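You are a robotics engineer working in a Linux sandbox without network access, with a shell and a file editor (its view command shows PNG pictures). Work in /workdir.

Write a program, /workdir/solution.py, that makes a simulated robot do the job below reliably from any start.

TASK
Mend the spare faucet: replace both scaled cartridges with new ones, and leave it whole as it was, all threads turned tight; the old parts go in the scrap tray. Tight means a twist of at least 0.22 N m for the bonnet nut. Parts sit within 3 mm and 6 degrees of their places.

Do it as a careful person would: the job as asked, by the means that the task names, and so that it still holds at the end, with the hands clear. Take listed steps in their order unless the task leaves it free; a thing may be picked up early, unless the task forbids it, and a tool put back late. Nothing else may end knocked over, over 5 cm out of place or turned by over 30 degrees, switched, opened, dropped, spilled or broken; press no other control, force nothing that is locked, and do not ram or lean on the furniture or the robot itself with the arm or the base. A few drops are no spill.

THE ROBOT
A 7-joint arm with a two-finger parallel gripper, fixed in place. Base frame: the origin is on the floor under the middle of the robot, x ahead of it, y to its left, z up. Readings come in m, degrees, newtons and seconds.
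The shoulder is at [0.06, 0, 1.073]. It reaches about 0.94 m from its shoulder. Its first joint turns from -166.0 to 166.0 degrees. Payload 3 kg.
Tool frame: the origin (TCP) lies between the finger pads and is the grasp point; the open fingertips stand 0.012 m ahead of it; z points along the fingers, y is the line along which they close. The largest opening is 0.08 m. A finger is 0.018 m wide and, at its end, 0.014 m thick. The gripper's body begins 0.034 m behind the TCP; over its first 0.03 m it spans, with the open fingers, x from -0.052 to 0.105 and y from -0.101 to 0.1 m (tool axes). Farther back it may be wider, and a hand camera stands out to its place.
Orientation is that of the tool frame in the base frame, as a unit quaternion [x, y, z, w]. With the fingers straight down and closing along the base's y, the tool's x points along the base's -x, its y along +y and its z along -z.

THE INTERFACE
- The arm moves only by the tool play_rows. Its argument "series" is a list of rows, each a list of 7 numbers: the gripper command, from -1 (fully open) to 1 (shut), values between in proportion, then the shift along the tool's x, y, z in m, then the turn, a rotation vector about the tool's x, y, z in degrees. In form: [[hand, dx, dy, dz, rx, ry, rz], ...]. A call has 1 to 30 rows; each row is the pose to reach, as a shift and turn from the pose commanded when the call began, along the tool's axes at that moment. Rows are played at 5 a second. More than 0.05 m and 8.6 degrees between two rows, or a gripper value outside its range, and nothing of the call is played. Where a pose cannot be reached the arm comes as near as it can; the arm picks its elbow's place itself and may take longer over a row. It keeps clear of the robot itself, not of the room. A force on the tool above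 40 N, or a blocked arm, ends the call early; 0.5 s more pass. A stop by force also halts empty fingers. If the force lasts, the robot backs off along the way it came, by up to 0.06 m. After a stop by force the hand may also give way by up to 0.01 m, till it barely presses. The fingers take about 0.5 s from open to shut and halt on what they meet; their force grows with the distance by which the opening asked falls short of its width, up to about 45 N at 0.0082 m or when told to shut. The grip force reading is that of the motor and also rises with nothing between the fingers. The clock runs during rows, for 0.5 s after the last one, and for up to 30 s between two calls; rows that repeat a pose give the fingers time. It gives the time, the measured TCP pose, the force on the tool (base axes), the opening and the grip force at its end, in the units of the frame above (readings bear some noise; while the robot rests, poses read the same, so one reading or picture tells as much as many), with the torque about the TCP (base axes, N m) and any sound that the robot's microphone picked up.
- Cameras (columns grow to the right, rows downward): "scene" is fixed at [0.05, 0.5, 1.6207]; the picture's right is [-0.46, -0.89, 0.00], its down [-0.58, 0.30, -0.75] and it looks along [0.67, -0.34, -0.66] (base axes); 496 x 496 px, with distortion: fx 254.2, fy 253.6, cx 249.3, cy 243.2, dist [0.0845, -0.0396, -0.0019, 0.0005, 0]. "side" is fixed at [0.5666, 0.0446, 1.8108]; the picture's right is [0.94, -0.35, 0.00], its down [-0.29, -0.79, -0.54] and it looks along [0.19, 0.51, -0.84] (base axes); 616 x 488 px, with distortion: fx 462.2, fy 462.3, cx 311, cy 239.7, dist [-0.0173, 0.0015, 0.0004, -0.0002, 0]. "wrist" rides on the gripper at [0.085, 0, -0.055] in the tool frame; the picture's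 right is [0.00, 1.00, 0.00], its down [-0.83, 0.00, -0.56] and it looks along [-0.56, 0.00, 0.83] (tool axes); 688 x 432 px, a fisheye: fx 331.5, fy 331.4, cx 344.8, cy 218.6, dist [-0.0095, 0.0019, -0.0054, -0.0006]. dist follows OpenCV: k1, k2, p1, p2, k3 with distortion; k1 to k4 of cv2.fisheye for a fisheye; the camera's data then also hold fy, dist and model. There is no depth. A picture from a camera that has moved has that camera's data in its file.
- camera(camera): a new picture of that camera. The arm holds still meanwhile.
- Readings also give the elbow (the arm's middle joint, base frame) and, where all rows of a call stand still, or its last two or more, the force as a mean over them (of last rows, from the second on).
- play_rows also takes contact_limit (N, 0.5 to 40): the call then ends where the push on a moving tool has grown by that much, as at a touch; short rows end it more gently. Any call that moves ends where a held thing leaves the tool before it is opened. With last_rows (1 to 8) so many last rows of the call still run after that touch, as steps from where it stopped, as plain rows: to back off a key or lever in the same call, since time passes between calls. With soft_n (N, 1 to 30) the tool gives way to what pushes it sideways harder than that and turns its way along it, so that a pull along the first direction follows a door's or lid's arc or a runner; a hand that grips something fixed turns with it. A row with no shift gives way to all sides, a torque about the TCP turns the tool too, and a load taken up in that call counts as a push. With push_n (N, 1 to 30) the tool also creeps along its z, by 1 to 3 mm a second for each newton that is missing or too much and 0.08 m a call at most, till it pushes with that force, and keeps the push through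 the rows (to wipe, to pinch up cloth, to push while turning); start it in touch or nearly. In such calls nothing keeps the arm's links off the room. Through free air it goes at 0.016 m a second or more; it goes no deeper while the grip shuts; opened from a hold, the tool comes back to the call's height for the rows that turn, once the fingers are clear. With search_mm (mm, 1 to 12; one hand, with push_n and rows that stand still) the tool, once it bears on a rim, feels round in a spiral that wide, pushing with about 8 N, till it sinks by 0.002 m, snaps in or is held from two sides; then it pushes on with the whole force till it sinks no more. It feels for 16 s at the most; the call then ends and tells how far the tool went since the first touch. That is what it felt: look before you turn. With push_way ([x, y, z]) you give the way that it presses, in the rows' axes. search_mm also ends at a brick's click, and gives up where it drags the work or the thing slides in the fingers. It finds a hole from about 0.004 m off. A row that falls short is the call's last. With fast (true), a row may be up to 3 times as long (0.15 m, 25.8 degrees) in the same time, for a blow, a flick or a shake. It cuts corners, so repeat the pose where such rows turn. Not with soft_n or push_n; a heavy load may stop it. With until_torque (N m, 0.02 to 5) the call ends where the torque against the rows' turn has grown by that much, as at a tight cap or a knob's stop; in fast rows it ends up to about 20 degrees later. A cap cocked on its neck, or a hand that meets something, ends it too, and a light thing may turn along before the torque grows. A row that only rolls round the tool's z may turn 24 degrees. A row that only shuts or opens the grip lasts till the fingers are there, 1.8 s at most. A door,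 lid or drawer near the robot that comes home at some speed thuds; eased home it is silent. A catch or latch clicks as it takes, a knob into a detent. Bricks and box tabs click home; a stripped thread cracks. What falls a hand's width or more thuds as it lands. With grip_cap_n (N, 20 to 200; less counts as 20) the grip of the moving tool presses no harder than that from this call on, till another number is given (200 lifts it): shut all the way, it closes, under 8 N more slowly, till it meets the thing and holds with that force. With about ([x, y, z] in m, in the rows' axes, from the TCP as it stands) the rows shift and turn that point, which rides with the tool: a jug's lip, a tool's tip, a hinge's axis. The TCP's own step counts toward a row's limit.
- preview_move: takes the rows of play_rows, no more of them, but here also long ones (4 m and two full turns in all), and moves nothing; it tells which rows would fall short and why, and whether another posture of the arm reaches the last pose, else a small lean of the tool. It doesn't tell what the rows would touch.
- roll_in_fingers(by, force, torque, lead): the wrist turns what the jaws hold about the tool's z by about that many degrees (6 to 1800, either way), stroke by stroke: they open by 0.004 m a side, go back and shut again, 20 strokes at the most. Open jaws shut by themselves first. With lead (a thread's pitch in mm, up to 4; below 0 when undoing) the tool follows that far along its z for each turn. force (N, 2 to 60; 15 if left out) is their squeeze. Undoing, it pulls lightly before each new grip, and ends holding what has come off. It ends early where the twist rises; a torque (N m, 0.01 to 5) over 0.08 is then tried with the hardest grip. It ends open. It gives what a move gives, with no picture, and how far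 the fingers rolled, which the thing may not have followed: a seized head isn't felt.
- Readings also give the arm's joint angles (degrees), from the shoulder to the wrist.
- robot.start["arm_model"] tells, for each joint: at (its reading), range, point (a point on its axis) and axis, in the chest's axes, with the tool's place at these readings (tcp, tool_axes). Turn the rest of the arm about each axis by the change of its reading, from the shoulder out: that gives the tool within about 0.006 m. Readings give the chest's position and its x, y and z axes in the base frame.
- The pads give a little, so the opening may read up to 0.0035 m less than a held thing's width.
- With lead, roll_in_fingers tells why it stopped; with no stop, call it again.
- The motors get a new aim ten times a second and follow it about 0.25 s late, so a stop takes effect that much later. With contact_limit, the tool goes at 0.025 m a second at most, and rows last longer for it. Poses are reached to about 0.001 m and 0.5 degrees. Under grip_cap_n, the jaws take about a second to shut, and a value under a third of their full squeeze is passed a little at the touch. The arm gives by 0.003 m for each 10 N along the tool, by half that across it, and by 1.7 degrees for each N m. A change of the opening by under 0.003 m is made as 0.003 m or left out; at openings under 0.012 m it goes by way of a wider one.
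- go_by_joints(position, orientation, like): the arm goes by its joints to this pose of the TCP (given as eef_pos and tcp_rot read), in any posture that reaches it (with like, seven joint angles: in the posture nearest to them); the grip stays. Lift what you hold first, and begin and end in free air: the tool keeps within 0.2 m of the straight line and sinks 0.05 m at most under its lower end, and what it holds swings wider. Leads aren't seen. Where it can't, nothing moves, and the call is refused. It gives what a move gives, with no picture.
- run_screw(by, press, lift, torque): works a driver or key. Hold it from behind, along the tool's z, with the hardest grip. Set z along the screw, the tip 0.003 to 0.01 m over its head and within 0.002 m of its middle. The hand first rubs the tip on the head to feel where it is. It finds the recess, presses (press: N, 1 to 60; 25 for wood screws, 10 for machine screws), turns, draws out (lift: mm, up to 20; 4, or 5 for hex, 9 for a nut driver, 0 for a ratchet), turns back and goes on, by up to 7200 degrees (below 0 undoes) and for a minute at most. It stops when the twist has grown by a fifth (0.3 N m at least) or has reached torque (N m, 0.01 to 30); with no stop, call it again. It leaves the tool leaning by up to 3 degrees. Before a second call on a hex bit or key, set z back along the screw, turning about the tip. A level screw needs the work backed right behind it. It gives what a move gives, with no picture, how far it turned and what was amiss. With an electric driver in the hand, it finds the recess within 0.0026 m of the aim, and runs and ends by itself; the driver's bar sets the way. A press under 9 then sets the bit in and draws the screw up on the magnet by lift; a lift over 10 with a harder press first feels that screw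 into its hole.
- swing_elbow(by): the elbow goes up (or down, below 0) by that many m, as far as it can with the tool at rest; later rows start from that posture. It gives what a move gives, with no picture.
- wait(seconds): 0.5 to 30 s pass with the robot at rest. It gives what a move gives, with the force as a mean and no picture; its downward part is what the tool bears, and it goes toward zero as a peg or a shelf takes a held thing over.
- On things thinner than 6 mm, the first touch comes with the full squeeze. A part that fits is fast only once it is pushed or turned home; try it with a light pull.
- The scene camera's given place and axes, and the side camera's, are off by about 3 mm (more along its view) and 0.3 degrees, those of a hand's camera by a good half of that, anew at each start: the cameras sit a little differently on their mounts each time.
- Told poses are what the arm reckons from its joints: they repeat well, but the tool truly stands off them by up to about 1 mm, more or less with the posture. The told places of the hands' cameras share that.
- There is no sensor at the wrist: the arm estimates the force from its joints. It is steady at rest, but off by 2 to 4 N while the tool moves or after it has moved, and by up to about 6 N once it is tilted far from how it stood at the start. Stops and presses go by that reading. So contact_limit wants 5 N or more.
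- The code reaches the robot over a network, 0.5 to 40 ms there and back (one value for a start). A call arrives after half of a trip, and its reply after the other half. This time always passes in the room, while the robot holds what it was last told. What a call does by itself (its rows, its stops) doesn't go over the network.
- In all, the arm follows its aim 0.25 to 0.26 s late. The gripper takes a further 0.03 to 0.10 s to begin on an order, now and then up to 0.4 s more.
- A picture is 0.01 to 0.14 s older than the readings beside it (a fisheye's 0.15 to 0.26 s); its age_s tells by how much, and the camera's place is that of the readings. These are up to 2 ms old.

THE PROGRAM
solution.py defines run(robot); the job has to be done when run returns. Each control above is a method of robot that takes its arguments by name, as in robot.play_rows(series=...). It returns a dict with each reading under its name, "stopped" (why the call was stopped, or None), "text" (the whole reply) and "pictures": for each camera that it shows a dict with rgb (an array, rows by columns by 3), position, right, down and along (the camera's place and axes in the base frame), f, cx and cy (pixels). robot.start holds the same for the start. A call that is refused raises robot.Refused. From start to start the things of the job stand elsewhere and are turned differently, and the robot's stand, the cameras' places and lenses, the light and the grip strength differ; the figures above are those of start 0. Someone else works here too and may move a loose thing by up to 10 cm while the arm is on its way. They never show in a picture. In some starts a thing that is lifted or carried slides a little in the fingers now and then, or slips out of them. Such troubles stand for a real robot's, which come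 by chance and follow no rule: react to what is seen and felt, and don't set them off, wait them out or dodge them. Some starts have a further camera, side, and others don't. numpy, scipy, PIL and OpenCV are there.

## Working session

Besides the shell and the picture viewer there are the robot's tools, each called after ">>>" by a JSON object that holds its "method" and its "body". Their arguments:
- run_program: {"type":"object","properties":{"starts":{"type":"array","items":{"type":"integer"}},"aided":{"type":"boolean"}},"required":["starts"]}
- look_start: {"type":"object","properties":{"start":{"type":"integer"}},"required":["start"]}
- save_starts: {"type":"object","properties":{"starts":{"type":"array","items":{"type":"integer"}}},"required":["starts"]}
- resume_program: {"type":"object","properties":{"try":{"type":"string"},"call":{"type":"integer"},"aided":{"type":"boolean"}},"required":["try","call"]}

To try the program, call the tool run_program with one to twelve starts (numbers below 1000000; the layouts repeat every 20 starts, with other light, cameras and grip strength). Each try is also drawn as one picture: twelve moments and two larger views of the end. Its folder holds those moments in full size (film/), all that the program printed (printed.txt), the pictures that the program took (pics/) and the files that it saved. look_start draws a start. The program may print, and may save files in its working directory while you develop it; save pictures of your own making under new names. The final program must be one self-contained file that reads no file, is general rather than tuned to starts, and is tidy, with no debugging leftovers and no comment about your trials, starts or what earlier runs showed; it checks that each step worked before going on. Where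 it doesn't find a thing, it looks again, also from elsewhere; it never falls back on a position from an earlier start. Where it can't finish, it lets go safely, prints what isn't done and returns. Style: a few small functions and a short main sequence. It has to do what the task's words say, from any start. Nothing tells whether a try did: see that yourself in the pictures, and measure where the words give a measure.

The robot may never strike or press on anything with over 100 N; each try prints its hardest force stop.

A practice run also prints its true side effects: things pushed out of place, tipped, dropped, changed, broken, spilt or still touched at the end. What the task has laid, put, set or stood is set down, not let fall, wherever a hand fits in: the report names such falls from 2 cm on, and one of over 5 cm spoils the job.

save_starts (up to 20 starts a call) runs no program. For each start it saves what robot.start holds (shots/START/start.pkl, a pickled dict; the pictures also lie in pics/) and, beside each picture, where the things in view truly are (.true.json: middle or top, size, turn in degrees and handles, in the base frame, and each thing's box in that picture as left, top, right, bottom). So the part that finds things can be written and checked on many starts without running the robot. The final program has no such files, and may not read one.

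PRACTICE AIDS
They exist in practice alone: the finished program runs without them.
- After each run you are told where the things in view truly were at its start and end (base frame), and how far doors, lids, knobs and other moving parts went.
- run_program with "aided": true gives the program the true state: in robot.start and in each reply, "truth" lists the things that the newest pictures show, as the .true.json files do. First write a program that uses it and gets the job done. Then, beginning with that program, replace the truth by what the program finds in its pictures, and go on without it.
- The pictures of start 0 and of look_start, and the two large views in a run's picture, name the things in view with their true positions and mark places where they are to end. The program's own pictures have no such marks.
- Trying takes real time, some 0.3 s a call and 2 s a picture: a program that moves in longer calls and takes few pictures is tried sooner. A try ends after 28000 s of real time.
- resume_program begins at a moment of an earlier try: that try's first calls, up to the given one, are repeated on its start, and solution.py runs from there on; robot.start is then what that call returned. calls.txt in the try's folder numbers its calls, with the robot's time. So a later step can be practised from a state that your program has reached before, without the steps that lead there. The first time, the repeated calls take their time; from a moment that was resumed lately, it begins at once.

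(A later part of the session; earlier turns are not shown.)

```bash
cd /workdir && cat src/f_bench.py src/g_survey.py
```

```text
# ------------------------------------------------------ room for the hand

NO_ROOM, SCANT, TIGHT, FAIR, GOOD, AMPLE = range(6)
MARGINS = (0.002, 0.002, 0.006, 0.011, 0.018)
ROOM_WORTH = np.array([-99, -4, 0, 1.8, 2.6, 2.8])
HOVER = 0.028
LEANS = range(-30, 70, 5)
GAPE = 0.013            # how much wider than a part the fingers open
CAMERA = np.array([0.085, 0.0, -0.055])


def box(x, y, z):
    """Points on the faces of a box, given in mm."""
    points = grid(*[np.linspace(low, high, int(np.ceil((high - low) / step)) + 1)
                    for (low, high), step in zip((x, y, z), (9, 9, 20))])
    return MM * points[((points == points.min(0)) | (points == points.max(0))).any(1)]


def ball(radius, count):
    """Points on the lower half of a ball."""
    down, turn = np.arange(0.5, count) / count, 2.4 * np.arange(count)
    out = np.sqrt(1 - down ** 2)
    return radius * np.c_[out * np.cos(turn), out * np.sin(turn), -down]


HAND = np.vstack([box((-22, 22), (-102, 102), (-54, -34)), box((-32, 32), (-102, 102), (-90, -62)),
                  box((-54, -20), (-25, 25), (-100, -40)), box((68, 108), (-18, 18), (-88, -46)),
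                  box((32, 68), (-12, 12), (-88, -64)), *[ball(0.055, 60) * [1, 1, -1] - z * UP for z in (0.14, 0.18, 0.22, 0.27)]])
# Balls that fill the forearm: how far back from the wrist, how far out to its left, and their radius.
FOREARM_BALLS = ((0, 0, 0.065), (0.06, 0, 0.065), (0.12, 0, 0.065), (0.18, 0, 0.065),
                 (0, 0.075, 0.065), (0.07, 0.08, 0.05), (0.13, 0.06, 0.055))


FINGER = np.vstack([box((-10, 10), (0, 14), (-8, 12)), box((-10, 10), (0, 26), (-34, -16))])


def lowest_grip(lean):
    """The height at which leaning fingers just keep off the counter."""
    return 0.0035 + FINGERTIP * np.cos(np.radians(lean)) + 0.01 * np.abs(np.sin(np.radians(lean)))


def hand_points(poses, opening, load=np.zeros((0, 3))):
    """Points on the fingers, their load, the hand, the wrist and the forearm, for many poses."""
    finger = FINGER + [0, opening / 2, 0]
    axes = hand_axes(poses[:, 3], poses[:, 4])
    hand = poses[:, None, :3] + np.vstack([HAND, load, finger, finger * [1, -1, 1]]) @ np.swapaxes(axes, 1, 2)
    joint, back = wrist(poses)
    left = unit(np.cross(axes[..., 2], back))
    arm = [(joint + far * back + out * left)[:, None] + ball(radius, 50) for far, out, radius in FOREARM_BALLS]
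    return np.concatenate([hand, *arm], 1)


@dataclass(eq=False)
class Part:
    """A part at rest: standing (tilt 0), lying (90), upside down (180) or leaning between these."""
    shape: Shape
    foot: np.ndarray        # the place that it rests on
    heading: float = 0.0
    tilt: float = 0.0
    yaw: float = None       # of the hand that last held it there
    turned: float = 0.0     # since the start
    missed: tuple = ()      # yaws of the hand at which taking it went wrong
    pieces: tuple = ()      # into which it has come apart
    astray: bool = False    # it is not where the hand left it

    @property
    def pose(self):
        return np.r_[self.foot, self.heading, self.tilt]

    @property
    def middle(self):
        return self.foot + self.shape.rise(self.tilt) * UP

    @property
    def bar(self):
        half = pointing(self.heading, self.tilt) * self.shape.length / 2
        return self.middle - half, self.middle + half, self.shape.radius, 2 * self.middle[2] - self.foot[2]

    @property
    def usual_yaw(self):
        return bearing(self.foot) if self.yaw is None else self.yaw

    def split(self):
        """Make a knob and sleeve two parts."""
        knob = replace(self, shape=KNOBS[TRIMS.index(self.shape)], foot=self.foot + SLEEVE.length * UP)
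        self.pieces = replace(self, shape=SLEEVE), knob
        return self.pieces

    def askew(self, yaw):
        """The angle between a lying part and the pads of a hand at this yaw."""
        return (self.tilt % 180 > 0) * ((self.heading - yaw + 90) % 180 - 90)

    def opening(self, yaw):
        """How wide a hand at this yaw opens for it."""
        turn = np.radians(abs(self.askew(yaw)))
        lying = np.sin(turn) * self.shape.length + np.cos(turn) * 2 * self.shape.radius
        return min(GAPE + (lying if self.tilt % 180 else self.shape.width * MM), 0.08)

    def grips(self, leans):
        """The poses in which the hand could take it, in sets that share their opening, and how far off centre they are."""
        shape = self.shape
        if self.tilt % 180 == 0:
            poses = grid(*(self.foot + shape.grip * MM * UP)[:, None], self.usual_yaw + span(300, 5), leans)
            yield poses, np.zeros(len(poses))
            return
        for turn in (0, 20) if self.tilt != 90 else (0, 20, 90) if shape.slender else (0, 20, 45, 70, 90):
            yaws = self.heading + np.unique(span(540, 180)[:, None] + [turn, -turn])
            alongs, aheads = ([23, -14, -26], [0]) if shape.slender and turn < 90 else ([0], span(5, 5))
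            along, ahead, aside, up, yaw, lean = grid(alongs, aheads, span(4, 4), [0, 7], yaws, leans[::2]).T[..., None]
            shifts = along * pointing(self.heading, 90) + ahead * pointing(yaw[:, 0], 90) + aside * pointing(yaw[:, 0] + 90, 90)
            shifts = MM * shifts + np.maximum(shape.radius + up * MM, lowest_grip(lean)) * UP
            yield np.c_[self.foot + shifts, yaw, lean], (np.abs(ahead) / 5 + np.abs(aside) + up)[:, 0] * MM


class Hold:
    """How a part sits in the fingers: its middle in the tool's axes, and the hand's lean at which it is upright."""

    def __init__(self, part, hand, width=0.0):
        self.part, self.shape, self.opening, self.width = part, part.shape, part.opening(hand[3]), width
        self.slid, self.doubtful = 0.0, False
        self.middle = (part.middle - hand[:3]) @ hand_axes(*hand[3:]) * [1, 0, 1]
        self.swivel = part.askew(hand[3]) * (abs(part.askew(hand[3])) > 30)     # less than that, the pads square it
        ahead = part.tilt % 180 and np.cos(np.radians(part.heading - hand[3] - self.swivel)) > 0
        self.lean = hand[4] + (-part.tilt if ahead else part.tilt)

    def points(self):
        """Points on the part's two ends, in the tool's axes."""
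        end, half = ball(self.shape.radius, 30) * [1, 1, 0], self.shape.length / 2 * UP
        swivel = Rotation.from_euler("z", self.swivel, degrees=True)
        return self.middle + swivel.apply(np.vstack([end - half, end + half]) @ hand_axes(0, self.lean))

    def over(self, spots):
        """The hand's poses that have the part resting on spots, each a place with the hand's yaw and lean."""
        reach = self.shape.rise(spots[..., 4:] - self.lean) * UP - hand_axes(spots[..., 3], spots[..., 4]) @ self.middle
        return spots + upright(reach)

    def setting(self):
        """The most upright tilt in which the part can be left, the hand's lean for it, and how far it then tips."""
        shape, tilts = self.shape, np.array([0, 90, -90, 180])
        exact = (self.lean + tilts + 180) % 360 - 180
        grip = shape.length / 2 - (hand_axes(0, self.lean) @ self.middle)[2]
        leans = np.clip(exact, -31, [66 if grip > 0.04 else 45, 45, 45, 45])
        topples = np.abs(tilts % 180 - np.degrees(np.arctan2(2 * shape.radius, shape.length)))
        leeway = np.clip(topples - 15, 6, 16 if shape in KNOBS else 36)     # a knob stands on its narrow hub
        risk = (np.abs(leans - exact) - leeway).clip(0) + 90 * (tilts % 180 == 0) * bool(self.swivel)
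        risk += (lowest_grip(leans) - self.over(np.c_[np.zeros((4, 4)), leans])[:, 2]).clip(0) / MM
        best = np.argmin(np.abs(tilts) + 1000 * risk)
        return tilts[best], leans[best], (leans - exact)[best]

    def correct(self, view, hand):
        """Take note if the picture shows that the part has slid down or swung in the fingers."""
        def middles(slips):
            return hand_axes(hand[3], hand[4] - slips[:, 2]) @ self.middle + slips[:, :2] @ hand_axes(hand[3]).T[1:]

        def score(slips):
            tilts = hand[4] - self.lean - slips[:, 2:]
            feet = hand[:3] + middles(slips) - self.shape.rise(tilts) * UP
            return edge_match(self.shape, [view], np.c_[feet, np.full(len(feet), hand[3]), tilts])
        if self.shape in TRIMS or self.swivel or abs(unit(self.middle - CAMERA) @ hand_axes(0, self.lean)[2]) > 0.83:
            return      # it is no rigid whole, or it shows end-on, behind the pads
        slips = grid([0.0], np.arange(-0.003, 0.016, 0.001), span(21, 3))
        slip, match = climb(score, slips[(score(slips) - np.abs(slips) @ [0, 8, 0.008]).argmax()], [0.0005, 0.0005, 1], 2)
        say('hang', self.shape.name, slip * [1000, 1000, 1], match)
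        slip *= np.array([0, slip[1] > 0.0022, abs(slip[2]) > 5]) * (match > 0.3)
        if slip.any(): say('SLID')  # DBG
        self.middle = middles(slip[None])[0] @ hand_axes(*hand[3:])
        self.lean, self.slid = self.lean + slip[2], self.slid + slip[1]
        self.doubtful |= slip[2] != 0 or self.slid > 0.0045


class Bench:
    """What stands on the counter, and where."""

    def __init__(self, feet, stations, views):
        """Chart the counter from the knobs' feet and the pictures taken at some stations."""
        self.floor, self.stations = feet[0, 2] - KNOB.seat * MM, stations
        self.pictures = [view.picture for view in views]
        self.parts = [Part(shape, np.r_[foot[:2], self.floor + shape.seat * MM])
                      for foot, trim in zip(feet, TRIMS) for shape in (BOSS, OLD, NUT, trim)]
        self.valves = [part for part in self.parts if part.shape is BOSS]
        away = depth_inside(relief(self.bars(self.parts)) == 0)
        self.around = (away < 0.3) & (np.linalg.norm(PLACES - SHOULDER[:2], axis=2) < 0.96)
        self.bare = bare_chart(views, self.floor, (away > 0.005) & (away < 0.05))
        found = self.standing_spares(views)
        for _ in self.valves:
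            pose, match = self.best_of(found)
            say('spare', pose, match)
            if match < 0.15:
                raise Trouble("a new cartridge is not to be seen")
            self.parts.append(Part(NEW, pose[:3]))
        points = surface_points(views[:HIGH])
        tall = points[(points[:, 2] > self.floor + 0.09) & (np.abs(away[cells(points)] - 0.18) < 0.15)]
        self.panel = Panel(tall, views[:HIGH], self.valves[0].foot, self.floor)
        self.clutter = np.inf
        self.chart(views, points)

    def chart(self, views, points):
        """Chart the tray, and the heights of all that is no part of the job."""
        self.tray = tray_chart(views[:HIGH], self.floor)
        away = depth_inside(relief(self.bars(self.parts)) == 0)
        clutter = self.floor + clutter_chart(points[self.panel.distance(points) > 0.02], self.floor) * (away > 0.012)
        clutter = np.where(away < 0.035, np.minimum(self.clutter, clutter), clutter)    # stereo smears a part's edges
        glass = search(partial(edge_match, GLASS_FOOT, views[:HIGH]), self.places(NEW, self.around & self.bare, 0))
        self.clutter = np.maximum(clutter, relief([Part(GLASS_BOWL, pose[:3]).bar for pose, match in glass if match > 0.5]))

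    def places(self, shape, area, rise):
        """Upright poses, 5 mm apart, on the cells of an area where the faucet and the parts leave room for a shape."""
        taken = (relief([part.bar for part in self.parts]) > 0) | (relief(self.bars([])) > self.floor + rise + 0.004)
        room = depth_inside(~taken) > shape.kernel.radius - 0.004
        places = PLACES[::2, ::2][(area & room)[::2, ::2]]
        return upright(np.c_[places, np.full(len(places), self.floor + rise)])

    def best_of(self, found):
        """The best of some finds, leaving out those where another part already is."""
        def vacant(pose):
            return all(np.linalg.norm((part.foot - pose[:3]) / [14, 14, 38]) > MM or self.fitted(part) for part in self.parts)
        return max([item for item in found if vacant(item[0])], key=lambda item: item[1], default=(None, 0))

    def standing_spares(self, views):
        """Where new cartridges may stand, on the counter or in their holder, as (pose, match)."""
        options = (NEW, self.places(NEW, self.around, 0)), (IN_HOLDER, self.places(NEW, self.around, HOLDER_FLOOR))
        return [found for look, poses in options
                for found in search(partial(edge_match, look, views), poses, tint_match(look, views, poses))]

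    def strays(self, shape, views, earlier):
        """Where a shape shows, at rest in any way, that the earlier pictures do not have there; as (pose, match)."""
        def score(poses, soft=False):
            return edge_match(shape, views, poses, soft) - edge_match(shape, earlier, poses, soft).clip(0)
        places = [self.places(shape, self.around & ~self.bare, rise) for rise in (0.012, BOARD_TOP, DECK_TOP)]
        places = np.vstack([self.places(shape, self.around, 0), *places])
        places = likeliest(places, novelty(shape.kernel, views, earlier, places), 0.5, 8000 if shape in (NUT, OLD, NEW) else 1500)
        if shape in (NUT, OLD, NEW):
            places = likeliest(places, tint_match(shape.kernel, views, places), 0.4, 1500)
        steps = {0: 360} if shape in TRIMS else {0: 360, 90: 15, 180: 360}
        steps.update({40: 30, 140: 30} if shape in (SLEEVE, *KNOBS) else {})
        rests = [(heading, tilt) for tilt, step in steps.items() for heading in range(0, 360, step)]
        poses = np.vstack([places + [0, 0, 0, *rest] for rest in rests])
        return search(score, poses, novelty(shape, views, earlier, poses), 0.003)

    def whereabouts(self, part, views, earlier, valve):
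        """The pose and match of a missing part: where it was, on the valve, or anywhere else."""
        shape = part.shape
        seats = np.r_[valve.foot[:2], self.floor + shape.seat * MM, 0, 0] + np.outer(np.arange(0, 0.025, 0.002), RISE)
        found = search(partial(edge_match, shape, views), seats, play=0.001)
        found += [fit(self.look_of(part), views, part.pose, 0.004)] * (not self.fitted(part))
        found += self.strays(shape, views, earlier)
        found += self.standing_spares(views) if shape is NEW else []
        found = [(pose, match) for pose, match in found if not lacks_cap(shape, views, pose)]
        say('found', shape.name, *[np.r_[pose, match] for pose, match in sorted(found, key=lambda item: -item[1])[:4]])
        return self.best_of(found)

    def shows_tray(self, view, spot):
        """Whether a picture shows the tray's floor around a spot."""
        around = self.tray & (np.linalg.norm(PLACES - spot[:2], axis=2) < 0.025)
        say('tray', has_tint(level_view(view, spot[2])[around][:, 1:], PALE_ORANGE).mean())
        return has_tint(level_view(view, spot[2])[around][:, 1:], PALE_ORANGE).mean() > 0.5

    def look_of(self, part):
        raised = abs(part.foot[2] - self.floor - HOLDER_FLOOR) < 0.001
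        return IN_HOLDER if part.shape is NEW and raised and not part.tilt else part.shape

    def stack(self, place):
< truncated lines 265-280 >
...:
        """The faucet's board, deck and spout, and the given parts."""
        def slab(length, width, top):
            rows = middle + np.outer(np.linspace(0.008 - width, width - 0.008, 8), back)
            return [(row - (length - 0.008) * along, row + (length - 0.008) * along, 0.008, self.floor + top) for row in rows]
        middle, back, along = np.mean([valve.foot for valve in self.valves], 0), self.back, np.cross(UP, self.back)
        return [*slab(0.125, 0.055, BOARD_TOP), *slab(0.102, 0.028, DECK_TOP), (middle, middle, 0.02, self.floor + 0.075),
                (middle, middle - 0.105 * back, 0.013, self.floor + 0.118), *[part.bar for part in parts]]

    def heights(self, parts):
        return np.maximum(self.clutter, relief(self.bars(parts)))

    def apart_from(self, place):
        return [part for part in self.parts if part not in self.stack(place)]

    def room(self, poses, opening, parts):
        """The hand's room at each pose among the given parts; scant if it is there only without the chart's blur."""
        heights, trimmed = self.heights(parts), np.maximum(cv2.erode(self.clutter, disc(0.007)), relief(self.bars(parts)))
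        charts = [trimmed, *[cv2.dilate(heights, disc(margin)) + 0.003 for margin in MARGINS[1:]]]
        room = np.zeros(len(poses), int)
        tried = np.flatnonzero(reachable(poses))
        for some in np.array_split(tried, len(tried) // 200 + 1):
            points = hand_points(poses[some], opening)
            i, j = cells(points)
            aside = self.panel.distance(points).min(1)
            room[some] = sum((points[..., 2] > chart[i, j]).all(1) & (aside > margin + 0.003)
                             for chart, margin in zip(charts, MARGINS))
        return room

    def porch(self, poses, opening):
        """The poses, shifted out from under the instruction board."""
        return np.c_[poses[:, :3] + self.panel.sidestep(hand_points(poses, opening)), poses[:, 3:]]

    def access(self, poses, opening, parts):
        """The least room at each pose and on the way out from it."""
        room = self.room(poses, opening, parts)
        some = np.flatnonzero(room)
        raised = poses[some] + 0.04 * RISE
        room[some] = np.min([room[some], *[self.room(p, opening, parts) for p in (raised, self.porch(raised, opening))]], 0)
        return room

    def hidden(self, part, poses):
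        """Whether something keeps the wrist camera from seeing a part, from just above each pose."""
        eyes = np.c_[poses[:, :2], np.full(len(poses), part.bar[3] + HOVER)] + hand_axes(poses[:, 3], poses[:, 4]) @ CAMERA
        sight = np.linspace(eyes, part.middle, 15)
        return (sight[..., 2] < self.heights(self.apart_from(part.foot))[cells(sight)]).any(0)

    def grip_for(self, part, leans=LEANS, among=None):
        """The pose in which the hand takes a part best, and the room that it has."""
        sets, offsets = zip(*part.grips(leans[1:] if part.tilt else leans))
        room = np.concatenate([self.access(some, part.opening(some[0, 3]), among or self.apart_from(part.foot)) for some in sets])
        roomy = room >= min(room.max(), SCANT)
        poses, offsets, room = np.vstack(sets)[roomy], np.concatenate(offsets)[roomy], room[roomy]
        change, lean = np.abs(poses[:, 3:] - [part.usual_yaw, 0]).T
        merit = ROOM_WORTH[room] - change / 200 - 2 * self.hidden(part, poses)
        merit -= 2 * sum(np.abs(poses[:, 3] - yaw) < 30 for yaw in part.missed)
        if part.tilt and room.any():
            tilt, later, tip = np.abs([Hold(part, pose).setting() for pose in poses]).T
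            merit -= tilt / 25 + tip / 30 + (lean + later) / np.where(tilt < part.tilt, 100, 35)
            merit -= np.abs(part.askew(poses[:, 3])) / 60 + 120 * offsets
        else:
            merit -= lean / 40 + (3 if part.shape is NUT else 0.6) * (lean > 0) + 0.5 * (change > 0) * (part.yaw is not None)
        return poses[merit.argmax()], room[merit.argmax()]

    def in_the_way(self, part):
        """The loose part, if any, that stands on another, or that should be set aside to give the hand room there."""
        on_top = [other for other in self.stack(part.foot) if other.foot[2] > part.foot[2] + 0.03]
        if on_top:
            return on_top
        others, room = self.apart_from(part.foot), self.grip_for(part)[1]
        loose = [other for other in others if not (room >= TIGHT or self.fitted(other) or other.astray or other.shape is OLD)]
        gains = [min(self.grip_for(part, among=[*{*others} - {other}])[1], self.grip_for(other)[1]) for other in loose]
        return [loose[np.argmax(gains)]] if max(gains, default=0) > room else []

    def spares_to_take(self, valve):
        """The spare to fit at a bare valve, preceded by the other if that has to be set aside first."""
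        spares = sorted(self.spares(), key=lambda part: np.linalg.norm(part.foot - valve.foot))
        if len(spares) == 1:
            return spares
        fixed = [part for part in self.parts if part not in spares]
        later = [*self.valves, Part(TRIM, valve.foot)]
        plans = []
        for first, second in (spares, spares[::-1]):
            now = min(self.grip_for(first)[1], GOOD)
            plans += [(min(now, self.grip_for(second, among=later)[1]), [first]),
                      (min(now, self.grip_for(second, among=fixed)[1]) - 0.9, [first, second])]
        return max(plans, key=lambda plan: plan[0])[1]

    def stroke_for(self, valve):
        """The lowest yaw and the angle of the widest stroke in which the hand keeps clear at a valve's nut."""
        at = np.r_[valve[:2], self.floor + (NUT.seat + NUT.grip) * MM]
        yaws = bearing(at) + np.arange(-90, 186, 3)
        room = self.room(grid(*at[:, None], yaws, [0]), NUT.width * MM + GAPE, self.apart_from(valve))
        for angle in range(84, 20, -3):
            least = np.lib.stride_tricks.sliding_window_view(room, angle // 3 + 1).min(1)
            if least.max() >= (FAIR if angle > 40 else TIGHT):
                return yaws[least.argmax()], angle
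        raise Trouble("the hand has no room to turn the nut")

    def free(self):
        """The bare counter around the faucet; farther off, a wall or the floor can look the same."""
        things = cv2.erode(self.clutter, disc(0.005)) > self.floor + 0.012
        near = depth_inside(relief(self.bars([])) == 0) < 0.19
        return self.bare & near & ~things & ~self.tray & (relief(self.bars(self.parts)) == 0)

    def needed(self, places, shape):
        """Whether a part at each place would be in the way of the arm when it takes a spare or a stray part."""
        needed = np.zeros(len(places), bool)
        for spare in {*self.spares(), *[part for part in self.parts if part.astray]}:
            pose, _ = self.grip_for(spare, among=[part for part in self.apart_from(spare.foot) if part.shape in (BOSS, *TRIMS)])
            points = hand_points(pose[None], spare.opening(pose[3]))[0]
            low = points[points[:, 2] < self.floor + max(shape.length + 0.02, 0.07)]
            needed |= cKDTree(low[:, :2]).query(places)[0] < shape.radius + 0.02
        return needed

    def ease(self, hold, spots):
        """What the room is worth for setting a part down and for taking it up in a better hold, for spots by place and yaw."""
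        def worth(poses):
            return ROOM_WORTH[self.access(poses.reshape(-1, 5), hold.opening, self.parts)].reshape(poses.shape[:2])
        tilt, lean, _ = hold.setting()
        down = worth(hold.over(spots))
        if not tilt and abs(lean) < 5:
            return down
        rise = max(hold.shape.radius, lowest_grip(40)) if tilt % 180 else hold.shape.grip * MM
        again = spots * [1, 1, 1, 1, 0] + [0, 0, rise, hold.swivel + 180 * (tilt < 0), 0]
        ways = [(-180, -25), (0, 40), (180, -25), (-360, 40), (0, 0), (-180, 0)] if tilt % 180 else [(0, -25 if tilt else 0)]
        up = np.max([worth(again + [0, 0, 0, *way]) - 9 * (tilt and not way[1]) for way in ways], 0)
        return np.clip(up if tilt % 180 else up.max(1, keepdims=True), down - 14, down)

    def spot_for(self, hold, free, near, yaw):
        """A free place for a held part near another, with the yaw and lean of the hand that sets it there."""
        shape, (tilt, lean, tip) = hold.shape, hold.setting()
        size = np.hypot(shape.radius, shape.length / 2 * (tilt % 180 > 0)) + abs(shape.drift(tilt, tip))
        spare = (depth_inside(free) - size)[::3, ::3]
        places, spare = PLACES[::3, ::3][spare > 0.003], spare[spare > 0.003]
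        worth = 110 * np.minimum(spare, 0.02) - 14 * np.linalg.norm(places - near[:2], axis=1) - 2 * self.needed(places, shape)
        turns, best, most = span(270, 15), None, -40
        for first in range(0, len(places), 300):
            picks = np.argsort(-worth)[first:first + 300]
            spots = grid(np.zeros(len(picks)), [0], [near[2]], yaw + turns, [lean]).reshape(len(picks), -1, 5)
            spots[..., :2] = places[picks, None]
            ease = self.ease(hold, spots)
            merit = worth[picks, None] + 0.7 * ease - np.abs(turns) / 150
            if merit.max() > most:
                best, most = spots.reshape(-1, 5)[merit.argmax()], merit.max()
                chosen = ease.ravel()[merit.argmax()]  # DBG
            if ease.max() >= ROOM_WORTH[TIGHT]:
                break
        if best is None:
            raise Trouble(f"there is no free place for the {shape.name}")
        say('spot', shape.name, best, 'room', int(np.searchsorted(ROOM_WORTH, chosen + 0.01)) - 1, 'tilt', tilt)
        return best

    def route(self, start, end, opening, load):
        """A short and low path between two poses on which the hand and its load keep clear."""
        heights = cv2.dilate(self.heights(self.parts), disc(0.008))

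        def effort(path):
            return np.linalg.norm(np.diff([start, *path], axis=0)[:, :3], axis=1).sum() / 2 + 0.005 * len(path)

        def hazard(path):
            steps = np.vstack([np.linspace(a, b, 2 + int(np.linalg.norm((b - a) / [0.01, 0.01, 0.01, 5, 5])))
                               for a, b in zip([start, *path], path)])
            points = hand_points(steps, opening, load)
            over, aside = (points[..., 2] - heights[cells(points)]).min(1), self.panel.distance(points).min(1)
            return (0.014 - over).clip(0).sum() + 3 * (0.012 - aside).clip(0).sum() + 0.03 * (~supple(steps)).sum()

        out, back = self.porch(np.array([start, end]), opening)
        inward = np.r_[0.1 * square_to(SHOULDER - (start + end)[:3] / 2, UP), 0, 0]
        turns = [[], [np.r_[out[:3], end[3:]]], [np.r_[back[:3], start[3:]]]]
        turns += [[np.r_[(p + inward)[:3], start[3:]], np.r_[(p + inward)[:3], end[3:]]] for p in (out, back)]
        paths = [[end]]
        for rise in np.arange(0, 0.25, 0.015):
            height = min(start[2], end[2]) + rise
            for vias in turns:
                level = [np.r_[p[:2], max(height, low), p[3:]] for p, low in [(out, start[2]), *[(p, 0) for p in vias], (back, end[2])]]
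                paths.append([out, *map(within_reach, level), back, end])
        best = np.inf, None
        for path in sorted(paths, key=effort):
            if effort(path) < best[0]:
                best = min(best, (effort(path) + 4 * hazard(path), path), key=lambda item: item[0])
        if hazard(best[1]) > 0.01: say('hazard', hazard(best[1]))  # DBG
        return best[1]


# --------------------------------------------------------------- the survey

# Along the faucet, behind it and above its knobs (m), and the yaw from square to it.
HIGH = 8
HIGH_VANTAGES = np.array([(a, -0.13 + 0.06 * (i % 2), 0.24, 0) for i, a in enumerate(np.linspace(-0.22, 0.13, HIGH))])
LOW_VANTAGES = np.array([(0.02, -0.02, 0.1, 0), (-0.1, -0.02, 0.1, 90), (-0.03, -0.02, 0.1, 180), (-0.03, -0.03, 0.1, 135)])


def first_sight(arm):
    """Roughly where the knobs are; looks from other places until they show."""
    views = [View(picture) for picture in arm.robot.start["pictures"].values()]
    for turn in (35, 10, 60, -20, -50, None):
        feet, match = find_knobs(views)
        if match > 0.4:
            return feet
        if turn is not None:
            arm.move(np.r_[SHOULDER - 0.45 * hand_axes(turn)[:, 0] + 0.17 * UP, turn, 0])
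            views = [arm.look(), arm.look("scene")]
    raise Trouble("the faucet is nowhere to be seen")


def stations_for(feet, vantages):
    along = unit(feet[1] - feet[0])
    back = np.cross(along, UP)
    yaw = np.degrees(np.arctan2(back[1], back[0]))
    return [within_reach(np.r_[feet.mean(0) + a * along + b * back + (KNOB_HEIGHT + height) * UP, yaw + turn, 0])
            for a, b, height, turn in vantages]


def look_from(arm, stations, move):
    """A picture from each station, reached by a given way of moving."""
    arm.grip(0.08)
    views = []
    for station in stations:
        move(station)
        views.append(arm.look())
    return views


def feel_top(arm, place, force=0):
    """Set the shut fingers on a place and press; gives the height at which they bear."""
    arm.grip(0)
    hover = np.r_[place + (FINGERTIP + 0.012) * UP, arm.yaw, 0]
    arm.settle(hover)
    touched = arm.go(hover - 0.032 * RISE, contact_limit=6)
    if touched and force:
        arm.press(0.012, force)
    height = arm.at[2] - FINGERTIP
    arm.move(hover + 0.005 * RISE)
    if not touched:
        raise Trouble("the fingers felt nothing where a part should be")
    return height


def survey(arm, feet, shift):
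    """Calibrate the wrist camera on the knobs and chart the counter."""
    high = stations_for(feet, HIGH_VANTAGES + shift)
    views = look_from(arm, high, arm.move)
    feet, match = find_knobs(views[3:6])
    if match < 0.4:
        raise Trouble("the knobs are not to be seen from close by")
    low = stations_for(feet, LOW_VANTAGES)
    views += look_from(arm, low, arm.move)
    _, feet = calibrate(views, feet)
    top = feet[0] + KNOB_HEIGHT * UP
    arm.move(np.r_[top + 0.04 * UP, arm.yaw, 0])
    arm.mount, feet = calibrate(views, feet, feel_top(arm, top) - KNOB_HEIGHT)
    say('mount', arm.mount * 1000, feet, match, terr(KNOBS[0], feet[0]), terr(KNOBS[1], feet[1]))
    bench = Bench(feet, np.array(high + low), views)
    globals()['KEEP'] = dict(mount=arm.mount, feet=feet, stations=bench.stations, clutter=bench.clutter.astype(np.float16), bare=bench.bare, tray=bench.tray, new=[p.foot for p in bench.parts[8:]], panel=bench.panel.__dict__)  # DBG
    return bench


def get_bearings(arm):
    """Survey the bench, from other places if something does not show."""
    feet = first_sight(arm)
    for shift in ((0, 0, 0, 0), (0, -0.04, 0.03, 0), (-0.03, 0.05, 0.02, 0)):
        try:
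            return survey(arm, feet, shift)
        except Trouble as trouble:
            print(f"Looking again: {trouble}.")
            arm.move(np.r_[arm.at[:2], feet[0, 2] + 0.2, arm.yaw, 0])
    raise Trouble("the things of the job were not all found")
```

```bash
cd /workdir && cat src/h_fitter.py
```

```text
# ----------------------------------------------------------------- handling

class Fitter:
    """Takes parts, carries them and puts them down or on."""

    def __init__(self, arm, bench):
        self.arm, self.bench, self.hold = arm, bench, None

    @property
    def carrying(self):
        return self.hold is not None and self.hold.part not in self.bench.parts and self.arm.width > 0.004

    def travel(self, pose):
        load, step = (self.hold.points(), 0.015) if self.hold else (np.zeros((0, 3)), 0.03)
        self.arm.move(*self.bench.route(self.arm.pose, within_reach(pose), self.arm.width, load), step=step)

    def hover_height(self, foot):
        return max(part.bar[3] for part in self.bench.stack(foot)) + HOVER

    def locate(self, part, view):
        """Correct the pose of a part and of those stacked with it; tells whether it was about right."""
        stack = self.bench.stack(part.foot)
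        seen = stack[0] if part.shape.slender else part     # a cartridge can lean in its valve
        pose, match = fit(self.bench.look_of(seen), [view], seen.pose, 0.03 if part.shape in (SLEEVE, *TRIMS) else 0.015)
        shift = pose - seen.pose
        say('see', seen.shape.name, pose, 'moved', shift[:2] * 1000, 'match', match, terr(part.shape, pose[:3]))
        if match < seen.shape.match or lacks_cap(seen.shape, [view], pose):
            raise Trouble(f"the {part.shape.name} is not where it should be")
        for other in stack:
            other.foot, other.heading = other.foot + shift[:3], other.heading + shift[3]
        return np.linalg.norm(shift[:2]) < 0.005 and abs(shift[3]) < 6

    def grasp(self, part, yaw=None):
        """Look at a part from close by, and shut the fingers on it."""
        arm, shape = self.arm, part.shape
        SPY.tag = 'grasp ' + shape.name  # DBG
        for _ in range(3):
            pose, room = self.bench.grip_for(part) if yaw is None else (np.r_[part.foot + shape.grip * MM * UP, yaw, 0], TIGHT)
            say('grip', shape.name, pose, room, 'part', part.pose)
            if not room:
                raise Trouble(f"the hand has no room at the {shape.name}")
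            arm.grip(part.opening(pose[3]))
            self.travel(np.r_[pose[:2], self.hover_height(part.foot), pose[3:]])
            before = part.pose
            if self.locate(part, arm.look()):
                break
        pose = pose + part.pose - before
        arm.settle(np.r_[pose[:2], arm.at[2] - 0.008, pose[3:]])
        if not any(arm.sink_to(pose, 8) < 0.0035 for _ in range(2)):
            raise Trouble(f"the fingers did not get down to the {shape.name}")
        arm.grip(0)
        if arm.width < min(shape.width * MM, shape.length) - 0.004:
            raise Trouble(f"the fingers missed the {shape.name}")
        if arm.width > part.opening(pose[3]) - GAPE + (0.006 if part.tilt or shape.slender else 0.0015):
            raise Trouble(f"the fingers caught more than the {shape.name}")
        self.hold, part.yaw = Hold(part, arm.pose, arm.width), pose[3]

    def check_hold(self):
        """See that the part is still in the fingers, and how; gives the picture."""
        if not self.carrying:
            raise Trouble("the part slipped out of the fingers")
        if abs(self.arm.width - self.hold.width) > 0.0025:
            self.hold.width = self.arm.width
            raise Trouble("the part has shifted in the fingers")
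        view = self.arm.look()
        say('nominal', self.hold.middle * 1000, self.hold.lean, terr(self.hold.shape, self.arm.at + self.arm.axes @ self.hold.middle - self.hold.shape.length / 2 * UP))
        self.hold.correct(view, self.arm.pose)
        return view

    def unscrew(self, nut):
        """Undo the nut stroke by stroke, until it follows a light pull."""
        arm = self.arm
        yaw, angle = self.bench.stroke_for(nut.foot)
        say('stroke', yaw, angle)
        self.grasp(nut, yaw)
        SPY.tag = 'unscrew'  # DBG
        for turned in range(angle, 1800, angle):
            arm.roll(-angle, -angle * PITCH, step=7 if turned == angle else 22)
            if turned > THREAD - 80:
                height = arm.at[2]
                arm.roll(0, -0.004)
                if arm.at[2] > height + 0.003:
                    return
                arm.roll(0, 0.004)
            arm.regrip(angle)
        raise Trouble("the nut does not come off")

    def work_loose(self, cartridge):
        """Twist a cartridge to and fro while drawing it up, so that its seals let go before the faucet lifts."""
        arm = self.arm
        yaw, angle = self.bench.stroke_for(cartridge.foot)
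        self.grasp(cartridge, yaw)
        SPY.tag = 'loosen'  # DBG
        self.hold.doubtful = cartridge.shape is NEW     # it only comes out again if it went in askew
        clear, half = arm.at[2] + 0.019, min(angle / 2, 22)
        for _ in range(8):
            turns = np.array([half, 2 * half, half, 0] * 4)
            arm.move(np.r_[arm.at, yaw, 0])
            arm.play([[0, 0, 0, -0.0006 * i, 0, 0, -turn] for i, turn in enumerate(turns, 1)], contact_limit=10)
            if arm.at[2] > clear:
                return
        raise Trouble(f"the {cartridge.shape.name} is stuck")

    def take(self, part):
        """Get a part off its place and draw it straight up, clear of what it sat on."""
        arm, fitted = self.arm, self.bench.fitted(part)
        if fitted and part.shape is NUT:
            self.unscrew(part)
        elif fitted and part.shape.slender:
            self.work_loose(part)
        else:
            self.grasp(part)
        SPY.tag = 'lift ' + part.shape.name  # DBG
        start = arm.pose
        if all(arm.go(arm.pose + pull * RISE, contact_limit=35) or arm.reply["wrist_force"][2] < -10 for pull in (0.012, 0.005)):
            arm.go(arm.pose - 0.017 * RISE, contact_limit=30)
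            raise Trouble(f"the {part.shape.name} is stuck")
        self.bench.parts.remove(part)
        self.draw_up(part.foot)
        self.check_hold()

    def draw_up(self, place):
        """Raise the held part straight up, clear of a place and of what stands on it."""
        pose = self.arm.pose
        top = max([place[2] + 0.018, *[other.bar[3] for other in self.bench.stack(place)]])
        height = self.hold.over(np.r_[pose[:2], top + 0.014, pose[3:]])[2]
        self.arm.move(np.r_[pose[:2], max(height, pose[2]), pose[3:]], step=0.015)

    def lower(self, spot, force, beyond=0.008):
        """Go down until the held part bears, or a little beyond a spot; gives how far it is above the spot."""
        arm, pose = self.arm, self.hold.over(spot)
        lowest = np.r_[pose[:2], max(pose[2] - beyond, self.bench.floor + lowest_grip(pose[4]) - 0.006), pose[3:]]
        arm.settle(np.r_[pose[:2], arm.at[2] - 0.012, pose[3:]])
        for _ in range(3):
            before = arm.at[2]
            arm.sink_to(lowest, force)
            if arm.at[2] < pose[2] + 0.003 or arm.at[2] > before - 0.001 or arm.reply["wrist_force"][2] > force / 2:
                break
        say('gap', (arm.at - pose[:3]) * 1000)
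        return arm.at[2] - pose[2]

    def release(self, foot, tilt=0):
        """Let the held part go, and draw the hand up off it."""
        arm, part = self.arm, self.hold.part
        arm.grip(self.hold.opening)
        part.turned += arm.yaw - part.yaw
        part.foot, part.heading, part.tilt = foot, arm.yaw + self.hold.swivel + 180 * (tilt < 0), abs(tilt)
        self.hold, part.yaw, part.missed, part.astray = None, arm.yaw, (), False
        self.bench.parts.append(part)
        arm.move(np.r_[arm.at[:2], self.hover_height(foot), arm.yaw, arm.lean], step=0.015)

    def set_down(self, free, near):
        """Set the held part on a free place; tries elsewhere unless it bears at the counter's height."""
        hold, gaps = self.hold, []
        SPY.tag = 'set ' + hold.shape.name  # DBG
        for _ in range(4):
            spot = self.bench.spot_for(hold, free, near, self.arm.yaw)
            self.travel(hold.over(spot) + (HOVER + 0.005) * RISE)
            self.check_hold()
            tilt, spot[4], tip = hold.setting()
            gap = self.lower(spot, 5, 0.04)
            slid = any(abs(gap - other) < 0.002 for other in gaps)      # it bears as early in another place
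            if self.arm.reply["stopped"] and (gap < 0.006 or slid):
                self.release(spot[:3] + hold.shape.drift(tilt, tip) * pointing(spot[3], 90), tilt)
                return self.locate(hold.part, self.arm.look())
            gaps.append(gap)
            self.arm.move(hold.over(spot) + 0.06 * RISE)
            free = free & (np.linalg.norm(PLACES - spot[:2], axis=2) > 0.025)
        raise Trouble(f"the {hold.shape.name} does not get down to the counter")

    def park(self, valve):
        """Set the held part down near a valve; the nut, which rolls easily, away from the counter's edge."""
        near = np.r_[valve.foot[:2], self.bench.floor] + 0.07 * self.bench.back * (self.hold.shape is NUT)
        self.set_down(self.bench.free(), near)

    def right(self, valve, suits):
        """Set the held part down and take it again, until it is upright at a lean of the hand that suits."""
        part = self.hold.part
        for _ in range(7):
            if not self.hold.doubtful and suits(self.hold.lean):
                return
            self.park(valve)
            self.take(part)
        raise Trouble(f"the {part.shape.name} does not come upright")

    def scrap(self, valve):
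        """Stand the held part in the tray, after a look that the tray is still there."""
        bench = self.bench
        self.right(valve, lambda lean: abs(lean) < 17)
        SPY.tag = 'tray'  # DBG
        inside = (depth_inside(bench.tray) > 0.006) & (relief([part.bar for part in bench.parts]) == 0)
        middle = np.r_[PLACES[bench.tray].mean(0), bench.floor + TRAY_FLOOR]
        spot = bench.spot_for(self.hold, inside, middle, self.arm.yaw)
        self.travel(self.hold.over(spot) + 0.085 * RISE)
        if not bench.shows_tray(self.check_hold(), spot):
            raise Trouble("the scrap tray is not where it was")
        self.set_down(inside, middle)

    def seat_on(self, valve):
        return np.r_[valve.foot[:2], self.bench.floor + self.hold.shape.seat * MM]

    def offer(self, valve, yaw, force, play):
        """Bring the held part over a valve and lower it on, until it is within some play of its seat."""
        arm, hold = self.arm, self.hold
        SPY.tag = 'offer ' + hold.shape.name  # DBG
        for nudge in [0] if hold.shape in TRIMS else [0, 0, 0.002, -0.002]:     # a miss pushes a knob off its sleeve
            for _ in range(3):
                self.travel(hold.over(np.r_[valve.foot[:2], self.hover_height(valve.foot), yaw, hold.lean]))
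                if self.locate(self.bench.stack(valve.foot)[-1], self.check_hold()):
                    break
            if hold.doubtful:
                raise Trouble(f"the {hold.shape.name} has slid in the fingers")
            spot = np.r_[self.seat_on(valve) + nudge * hand_axes(yaw)[:, 0], yaw, hold.lean]
            gap = self.lower(spot, force)
            if play < gap < 0.014 and abs(hold.lean) < 2:
                arm.feel_in()
                say('felt', (arm.pose - hold.over(spot))[:3] * 1000)
                gap = arm.at[2] - hold.over(spot)[2] - 0.002    # it may hang a little lower than it seems to
            if gap < play:
                return
            arm.move(np.r_[arm.at[:2], hold.over(spot)[2] + 0.05, arm.yaw, arm.lean])
        raise Trouble(f"the {hold.shape.name} does not go on")

    def push_on(self, valve):
        """Set the held part on a valve, turned as it was at the start, and press it home with the fingertips."""
        def grip(lean):
            return self.bench.grip_for(Part(shape, seat, yaw=part.yaw - part.turned), [lean])
        arm, part, shape, seat = self.arm, self.hold.part, self.hold.shape, self.seat_on(valve)
        self.right(valve, lambda lean: abs(lean) < 2 or abs(lean) < 32 and grip(lean)[1] >= FAIR)
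        pose, _ = grip(self.hold.lean)
        self.offer(valve, pose[3], 8, 0.0205 if shape is NEW else 0.004)
        SPY.tag = 'push'  # DBG
        home = self.hold.over(np.r_[seat, pose[3:]])[2]
        if shape is NEW:
            arm.press(arm.at[2] - home, 22)
        self.release(self.seat_on(valve) + max(arm.at[2] - home, 0) * UP)
        if shape is SLEEVE:
            return
        if abs(arm.lean) > 2:
            self.travel(np.r_[part.foot[:2], self.hover_height(part.foot), self.bench.grip_for(part, [0])[0][3:]])
        length = shape.length + (0 if shape is NEW else 0.0022)
        for force in (25, 29, 29):
            proud = feel_top(arm, part.foot + length * UP, force) - length - seat[2]
            say('top', shape.name, proud)
            part.foot = np.r_[part.foot[:2], seat[2] + max(proud, 0)]
            if -0.003 < proud < 0.0012:
                return
        raise Trouble(f"the {shape.name} is not home")

    def wind_up(self, idle, last_yaw):
        """Turn on in small steps, past a corner of the nut if the fingers slip; tells whether it bore the full twist."""
        arm, twists = self.arm, [0]
        while len(twists) < 18 and arm.yaw > last_yaw:
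            arm.roll(2)
            twists.append(arm.reply["moment"][2] - idle)
            if np.mean(twists[-2:]) > FULL_TWIST or twists[-1] > 1.4 * FULL_TWIST:
                say('wind', idle, np.array(twists[1:]), 'tight')
                arm.roll(-1)
                return True
        say('wind', idle, np.array(twists[1:]))
        return False

    def screw_on(self, valve):
        """Set the held nut on its thread, run it down and tighten it."""
        arm = self.arm
        self.right(valve, lambda lean: abs(lean) < 2)
        yaw, angle = self.bench.stroke_for(valve.foot)
        self.offer(valve, yaw + angle, 6, 0.0075)
        SPY.tag = 'screw'  # DBG
        turned, tight, idle = 0, False, []
        while not tight and turned < 1800:
            if turned:
                height = self.seat_on(valve)[2] + NUT.grip * MM + max(THREAD - turned, 0) * PITCH
                arm.regrip(arm.yaw - yaw - angle, np.clip(arm.at[2] - height - 0.001, 0, 0.003))
            idle.append(arm.reply["moment"][2])
            start, near = arm.yaw, turned + angle > THREAD - 100
            turn = start - yaw - 8 * near
            stopped = arm.roll(turn, turn * PITCH, step=5 if near else 22, until_torque=0.25 if near else 0.45)
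            tight = stopped and self.wind_up(np.median(idle), yaw)
            turned += max(start - arm.yaw, 1)
        say('turned', turned, arm.reply['moment'])
        self.release(self.seat_on(valve))
        if not tight or turned < THREAD - 360:
            raise Trouble("the nut did not run down its thread")

    # ------------------------------------------------------- after a trouble

    def let_go(self, valve):
        """Get the hand free: park what it carries, or open it and draw it up."""
        arm = self.arm
        if self.carrying:
            self.draw_up(valve.foot if np.linalg.norm((arm.at - valve.foot)[:2]) < 0.03 else np.r_[arm.at[:2], self.bench.floor])
            return self.park(valve)
        self.hold = None
        arm.grip(max(arm.opening, arm.width + GAPE))
        arm.move(arm.pose + 0.04 * RISE, step=0.015)

    def keep_knob(self):
        """Take note that the sleeve has slipped out from under its knob, which the fingers have caught."""
        sleeve, knob = self.hold.part.split()
        self.bench.parts.append(sleeve)
        knob.foot = self.arm.at - np.clip(self.arm.at[2] - knob.foot[2], 0.016, 0.03) * UP
        self.hold = Hold(knob, self.arm.pose, self.arm.width)

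    def find(self, part, views, earlier, valve):
        """Put a missing part on the chart where the pictures show it; tells whether they do."""
        bench = self.bench
        pose, match = bench.whereabouts(part, views, earlier, valve)
        if match < part.shape.match:
            return False
        levels = np.r_[bench.floor + np.array([HOLDER_FLOOR, TRAY_FLOOR * bench.tray[cells(pose)], part.shape.seat * MM]), pose[2]]
        plays = [0.002 * (part.shape is NEW and not pose[4]), 0.006, 0.002, 1]
        part.foot = np.r_[pose[:2], levels[(np.abs(levels - pose[2]) < plays).argmax()]]
        part.heading, part.tilt, part.astray = *pose[3:], True
        bench.parts.append(part)
        return True

    def recover(self, part, valve):
        """Get the hand free, look the bench over again and find the part, or its pieces."""
        arm, bench = self.arm, self.bench
        SPY.tag = 'recover'  # DBG
        toward = np.clip(arm.at - bench.stations[-1, :3], -0.1, 0.1) * [1, 1, 0]
        part.missed += (arm.yaw,) * (part in bench.parts)
        if self.carrying and self.hold.shape in TRIMS and arm.width < KNOB.width * MM + 0.0012:
            self.keep_knob()
        self.let_go(valve)
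        views = look_from(arm, bench.stations, self.travel)
        earlier = [View(picture, arm.mount) for picture in bench.pictures]
        bench.parts = [other for other in bench.parts if other not in (part, *part.pieces)]
        if part.shape in TRIMS and not part.pieces:     # the knob may no longer be in the middle of the sleeve
            if self.find(part, views, earlier, valve):
                bench.parts[-1:] = part.split()
            else:
                part.split()
        missing = [lost for lost in part.pieces[::-1] or [part] if lost not in bench.parts and not self.find(lost, views, earlier, valve)]
        if missing:
            some = np.flatnonzero(bench.room(bench.stations + upright(toward), 0.08, bench.parts) >= GOOD)
            more = look_from(arm, bench.stations[some] + upright(toward), self.travel)
            missing = [lost for lost in missing if not self.find(lost, more, [earlier[i] for i in some], valve)]
        if missing:
            for piece in part.pieces:
                if piece.astray and piece not in missing:
                    self.shift(piece, self.park, valve)     # it may hide the other
            raise Trouble(f"the {missing[0].shape.name} is nowhere to be seen")
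        bench.chart(views, surface_points(views[:HIGH]))

    def shift(self, part, put, valve):
        """Take a part and put it down or on; after a trouble, find it and try again."""
        for attempt in range(6):
            try:
                if attempt:
                    self.recover(part, valve)
                if part.pieces or part.shape is OLD and self.bench.tray[cells(part.foot)]:
                    break
                for other in self.bench.in_the_way(part) if part.astray else ():
                    self.shift(other, self.park, valve)
                self.take(part)
                return put(valve)
            except Trouble as trouble:
                say('TROUBLE', SPY.tag, trouble)
                print(f"Trouble with the {part.shape.name}: {trouble}.")
        else:
            raise Trouble(f"the {part.shape.name} could not be dealt with")
        for piece in part.pieces:
            self.shift(piece, put, valve)
```

```bash
cd /workdir && cat src/i_main.py src/dbg.py; python3 lg.py 057_start535 | cut -c1-170 | head -30
```

```text
# ------------------------------------------------------------------ the job

def mend(fitter, valve):
    """Replace the cartridge of one valve, and put that side together again."""
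    _, old, nut, trim = fitter.bench.stack(valve.foot)
    fitter.shift(trim, fitter.park, valve)
    fitter.shift(nut, fitter.park, valve)
    fitter.shift(old, fitter.scrap, valve)
    *in_the_way, new = fitter.bench.spares_to_take(valve)
    for spare in in_the_way:
        fitter.shift(spare, fitter.park, valve)
    fitter.shift(new, fitter.push_on, valve)
    fitter.shift(nut, fitter.screw_on, valve)
    fitter.shift(trim, fitter.push_on, valve)


def stand_clear(arm):
    """Set down whatever the fingers still hold, and draw the hand up."""
    if arm.opening == 0 and arm.width > 0.004:
        arm.go(arm.pose - 0.2 * RISE, contact_limit=6)
        arm.grip(arm.width + GAPE)
    arm.go(arm.pose + 0.06 * RISE, contact_limit=10)


def run(robot):
    arm, undone = Arm(robot), ["cold", "hot"]
    try:
        fitter = Fitter(arm, get_bearings(arm))
        for valve in fitter.bench.valves[::-1]:
            mend(fitter, valve)
            undone.pop()
        print("Both cartridges are replaced.")
    except (Trouble, robot.Refused) as trouble:
        print(f"Not mended: the {' and the '.join(undone)} side, because {trouble}.")
    stand_clear(arm)


# ---- development harness
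import pickle, time as _time, traceback
class Spy:
    def __init__(s, robot):
        s._r = robot; s.start = robot.start; s.Refused = robot.Refused; s.shots = []; s.tag = ''; s.truth = robot.start.get('truth', []); s.n = 0; s.last = robot.start
    def camera(s, camera):
        r = s._r.camera(camera=camera); s.n += 1; s.truth = r.get('truth', [])
        s.shots.append(dict(camera=camera, tag=s.tag, call=s.n, truth=s.truth, at=s.last['eef_pos'], rot=s.last['tcp_rot'], width=s.last['grip_width'], time=s.last['time']))
        return r
    def play_rows(s, **kw):
        r = s._r.play_rows(**kw); s.n += 1; s.last = r
        skip = ('stops so far','time','eef_pos','tcp_rot','wrist_force','moment','grip_width','gripper_force','joint','elbow','chest','mean force')
        extra = ' | '.join(l for l in r['text'].split('\n') if not l.startswith(skip))
        extra = extra.replace("; the commanded pose now lies on the row's line, as far along as the tool got", '').replace('the force on the tool changed by as much as was asked', 'TOUCH')
        ax = Rotation.from_quat(r['tcp_rot']).as_matrix()
        s.log.write(f"{s.n} [{r['time']:.1f}] {s.tag} n={len(kw['series'])} { {k: v for k, v in kw.items() if k != 'series'} or ''} p={r['eef_pos']} yaw={np.degrees(np.arctan2(-ax[0,1], ax[1,1])):.1f} lean={np.degrees(np.arctan2(ax[2,0], -ax[2,2])):.1f} F={r['wrist_force']} Mz={r['moment'][2]} w={r['grip_width']} gf={r['gripper_force']} q4={r['joint angles'][3]} q7={r['joint angles'][6]} {extra}\n")
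        return r
    def __getattr__(s, k):
        return getattr(s._r, k)
SPY = None
def say(*a):
    line = f"#{SPY.n} [{SPY.last['time']:.0f}] " + ' '.join(str(np.round(np.array(x, float), 4).tolist()) if isinstance(x, (np.ndarray, float, np.floating)) else str(x) for x in a)
    SPY.log.write('   ' + line + '\n'); SPY.log.flush()
def true(name):
    return [t for t in SPY.truth if name in t['name'] and 'centre' in t]
def terr(shape, foot):
    key = {'new cartridge': 'brass', 'valve body': 'XX'}.get(shape.name, shape.name)
    if 'and sleeve' in key: key = key[:-11]; foot = foot + 0.045 * UP
    ts = true(key)
    if not ts: return ''
    h = .034 if 'knob' in key else shape.length
    t = min(ts, key=lambda t: np.linalg.norm(np.array(t['centre']) - foot))
    return f"ERR {np.round((foot + h / 2 * UP - t['centre']) * 1000, 1).tolist()} tilt {t.get('tilt')}"
_run = run
def run(robot):
    global SPY
    SPY = Spy(robot); SPY.log = open('log.txt', 'w'); t0 = _time.process_time()
    try: _run(SPY)
    except Exception: print(traceback.format_exc()[-420:]); SPY.log.write(traceback.format_exc())
    SPY.log.close(); pickle.dump(globals().get('KEEP'), open('keep.pkl', 'wb')); pickle.dump(SPY.shots, open('shots.pkl', 'wb')); print('cpu', round(_time.process_time() - t0))
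#318 [571] TROUBLE set bonnet nut the bonnet nut is not where it should be
#457 [805] TROUBLE grasp bonnet nut the bonnet nut is not where it should be
#506 [893] TROUBLE grasp bonnet nut the bonnet nut is not where it should be
#537 [957] TROUBLE grasp bonnet nut the bonnet nut is not where it should be
#568 [1020] TROUBLE grasp bonnet nut the bonnet nut is not where it should be
675 [1216.1] offer cold trim n=20  p=[0.5098,0.2569,1.0258] yaw=52.1 lean=0.2 F=[-0.1,-2.4,-0.8] Mz=-0.07 w=0.0 gf=24.8 heard: thud | stop 10: the held thing left the too
#675 [1216] TROUBLE offer cold trim the part slipped out of the fingers
#821 [1488] SLID
```

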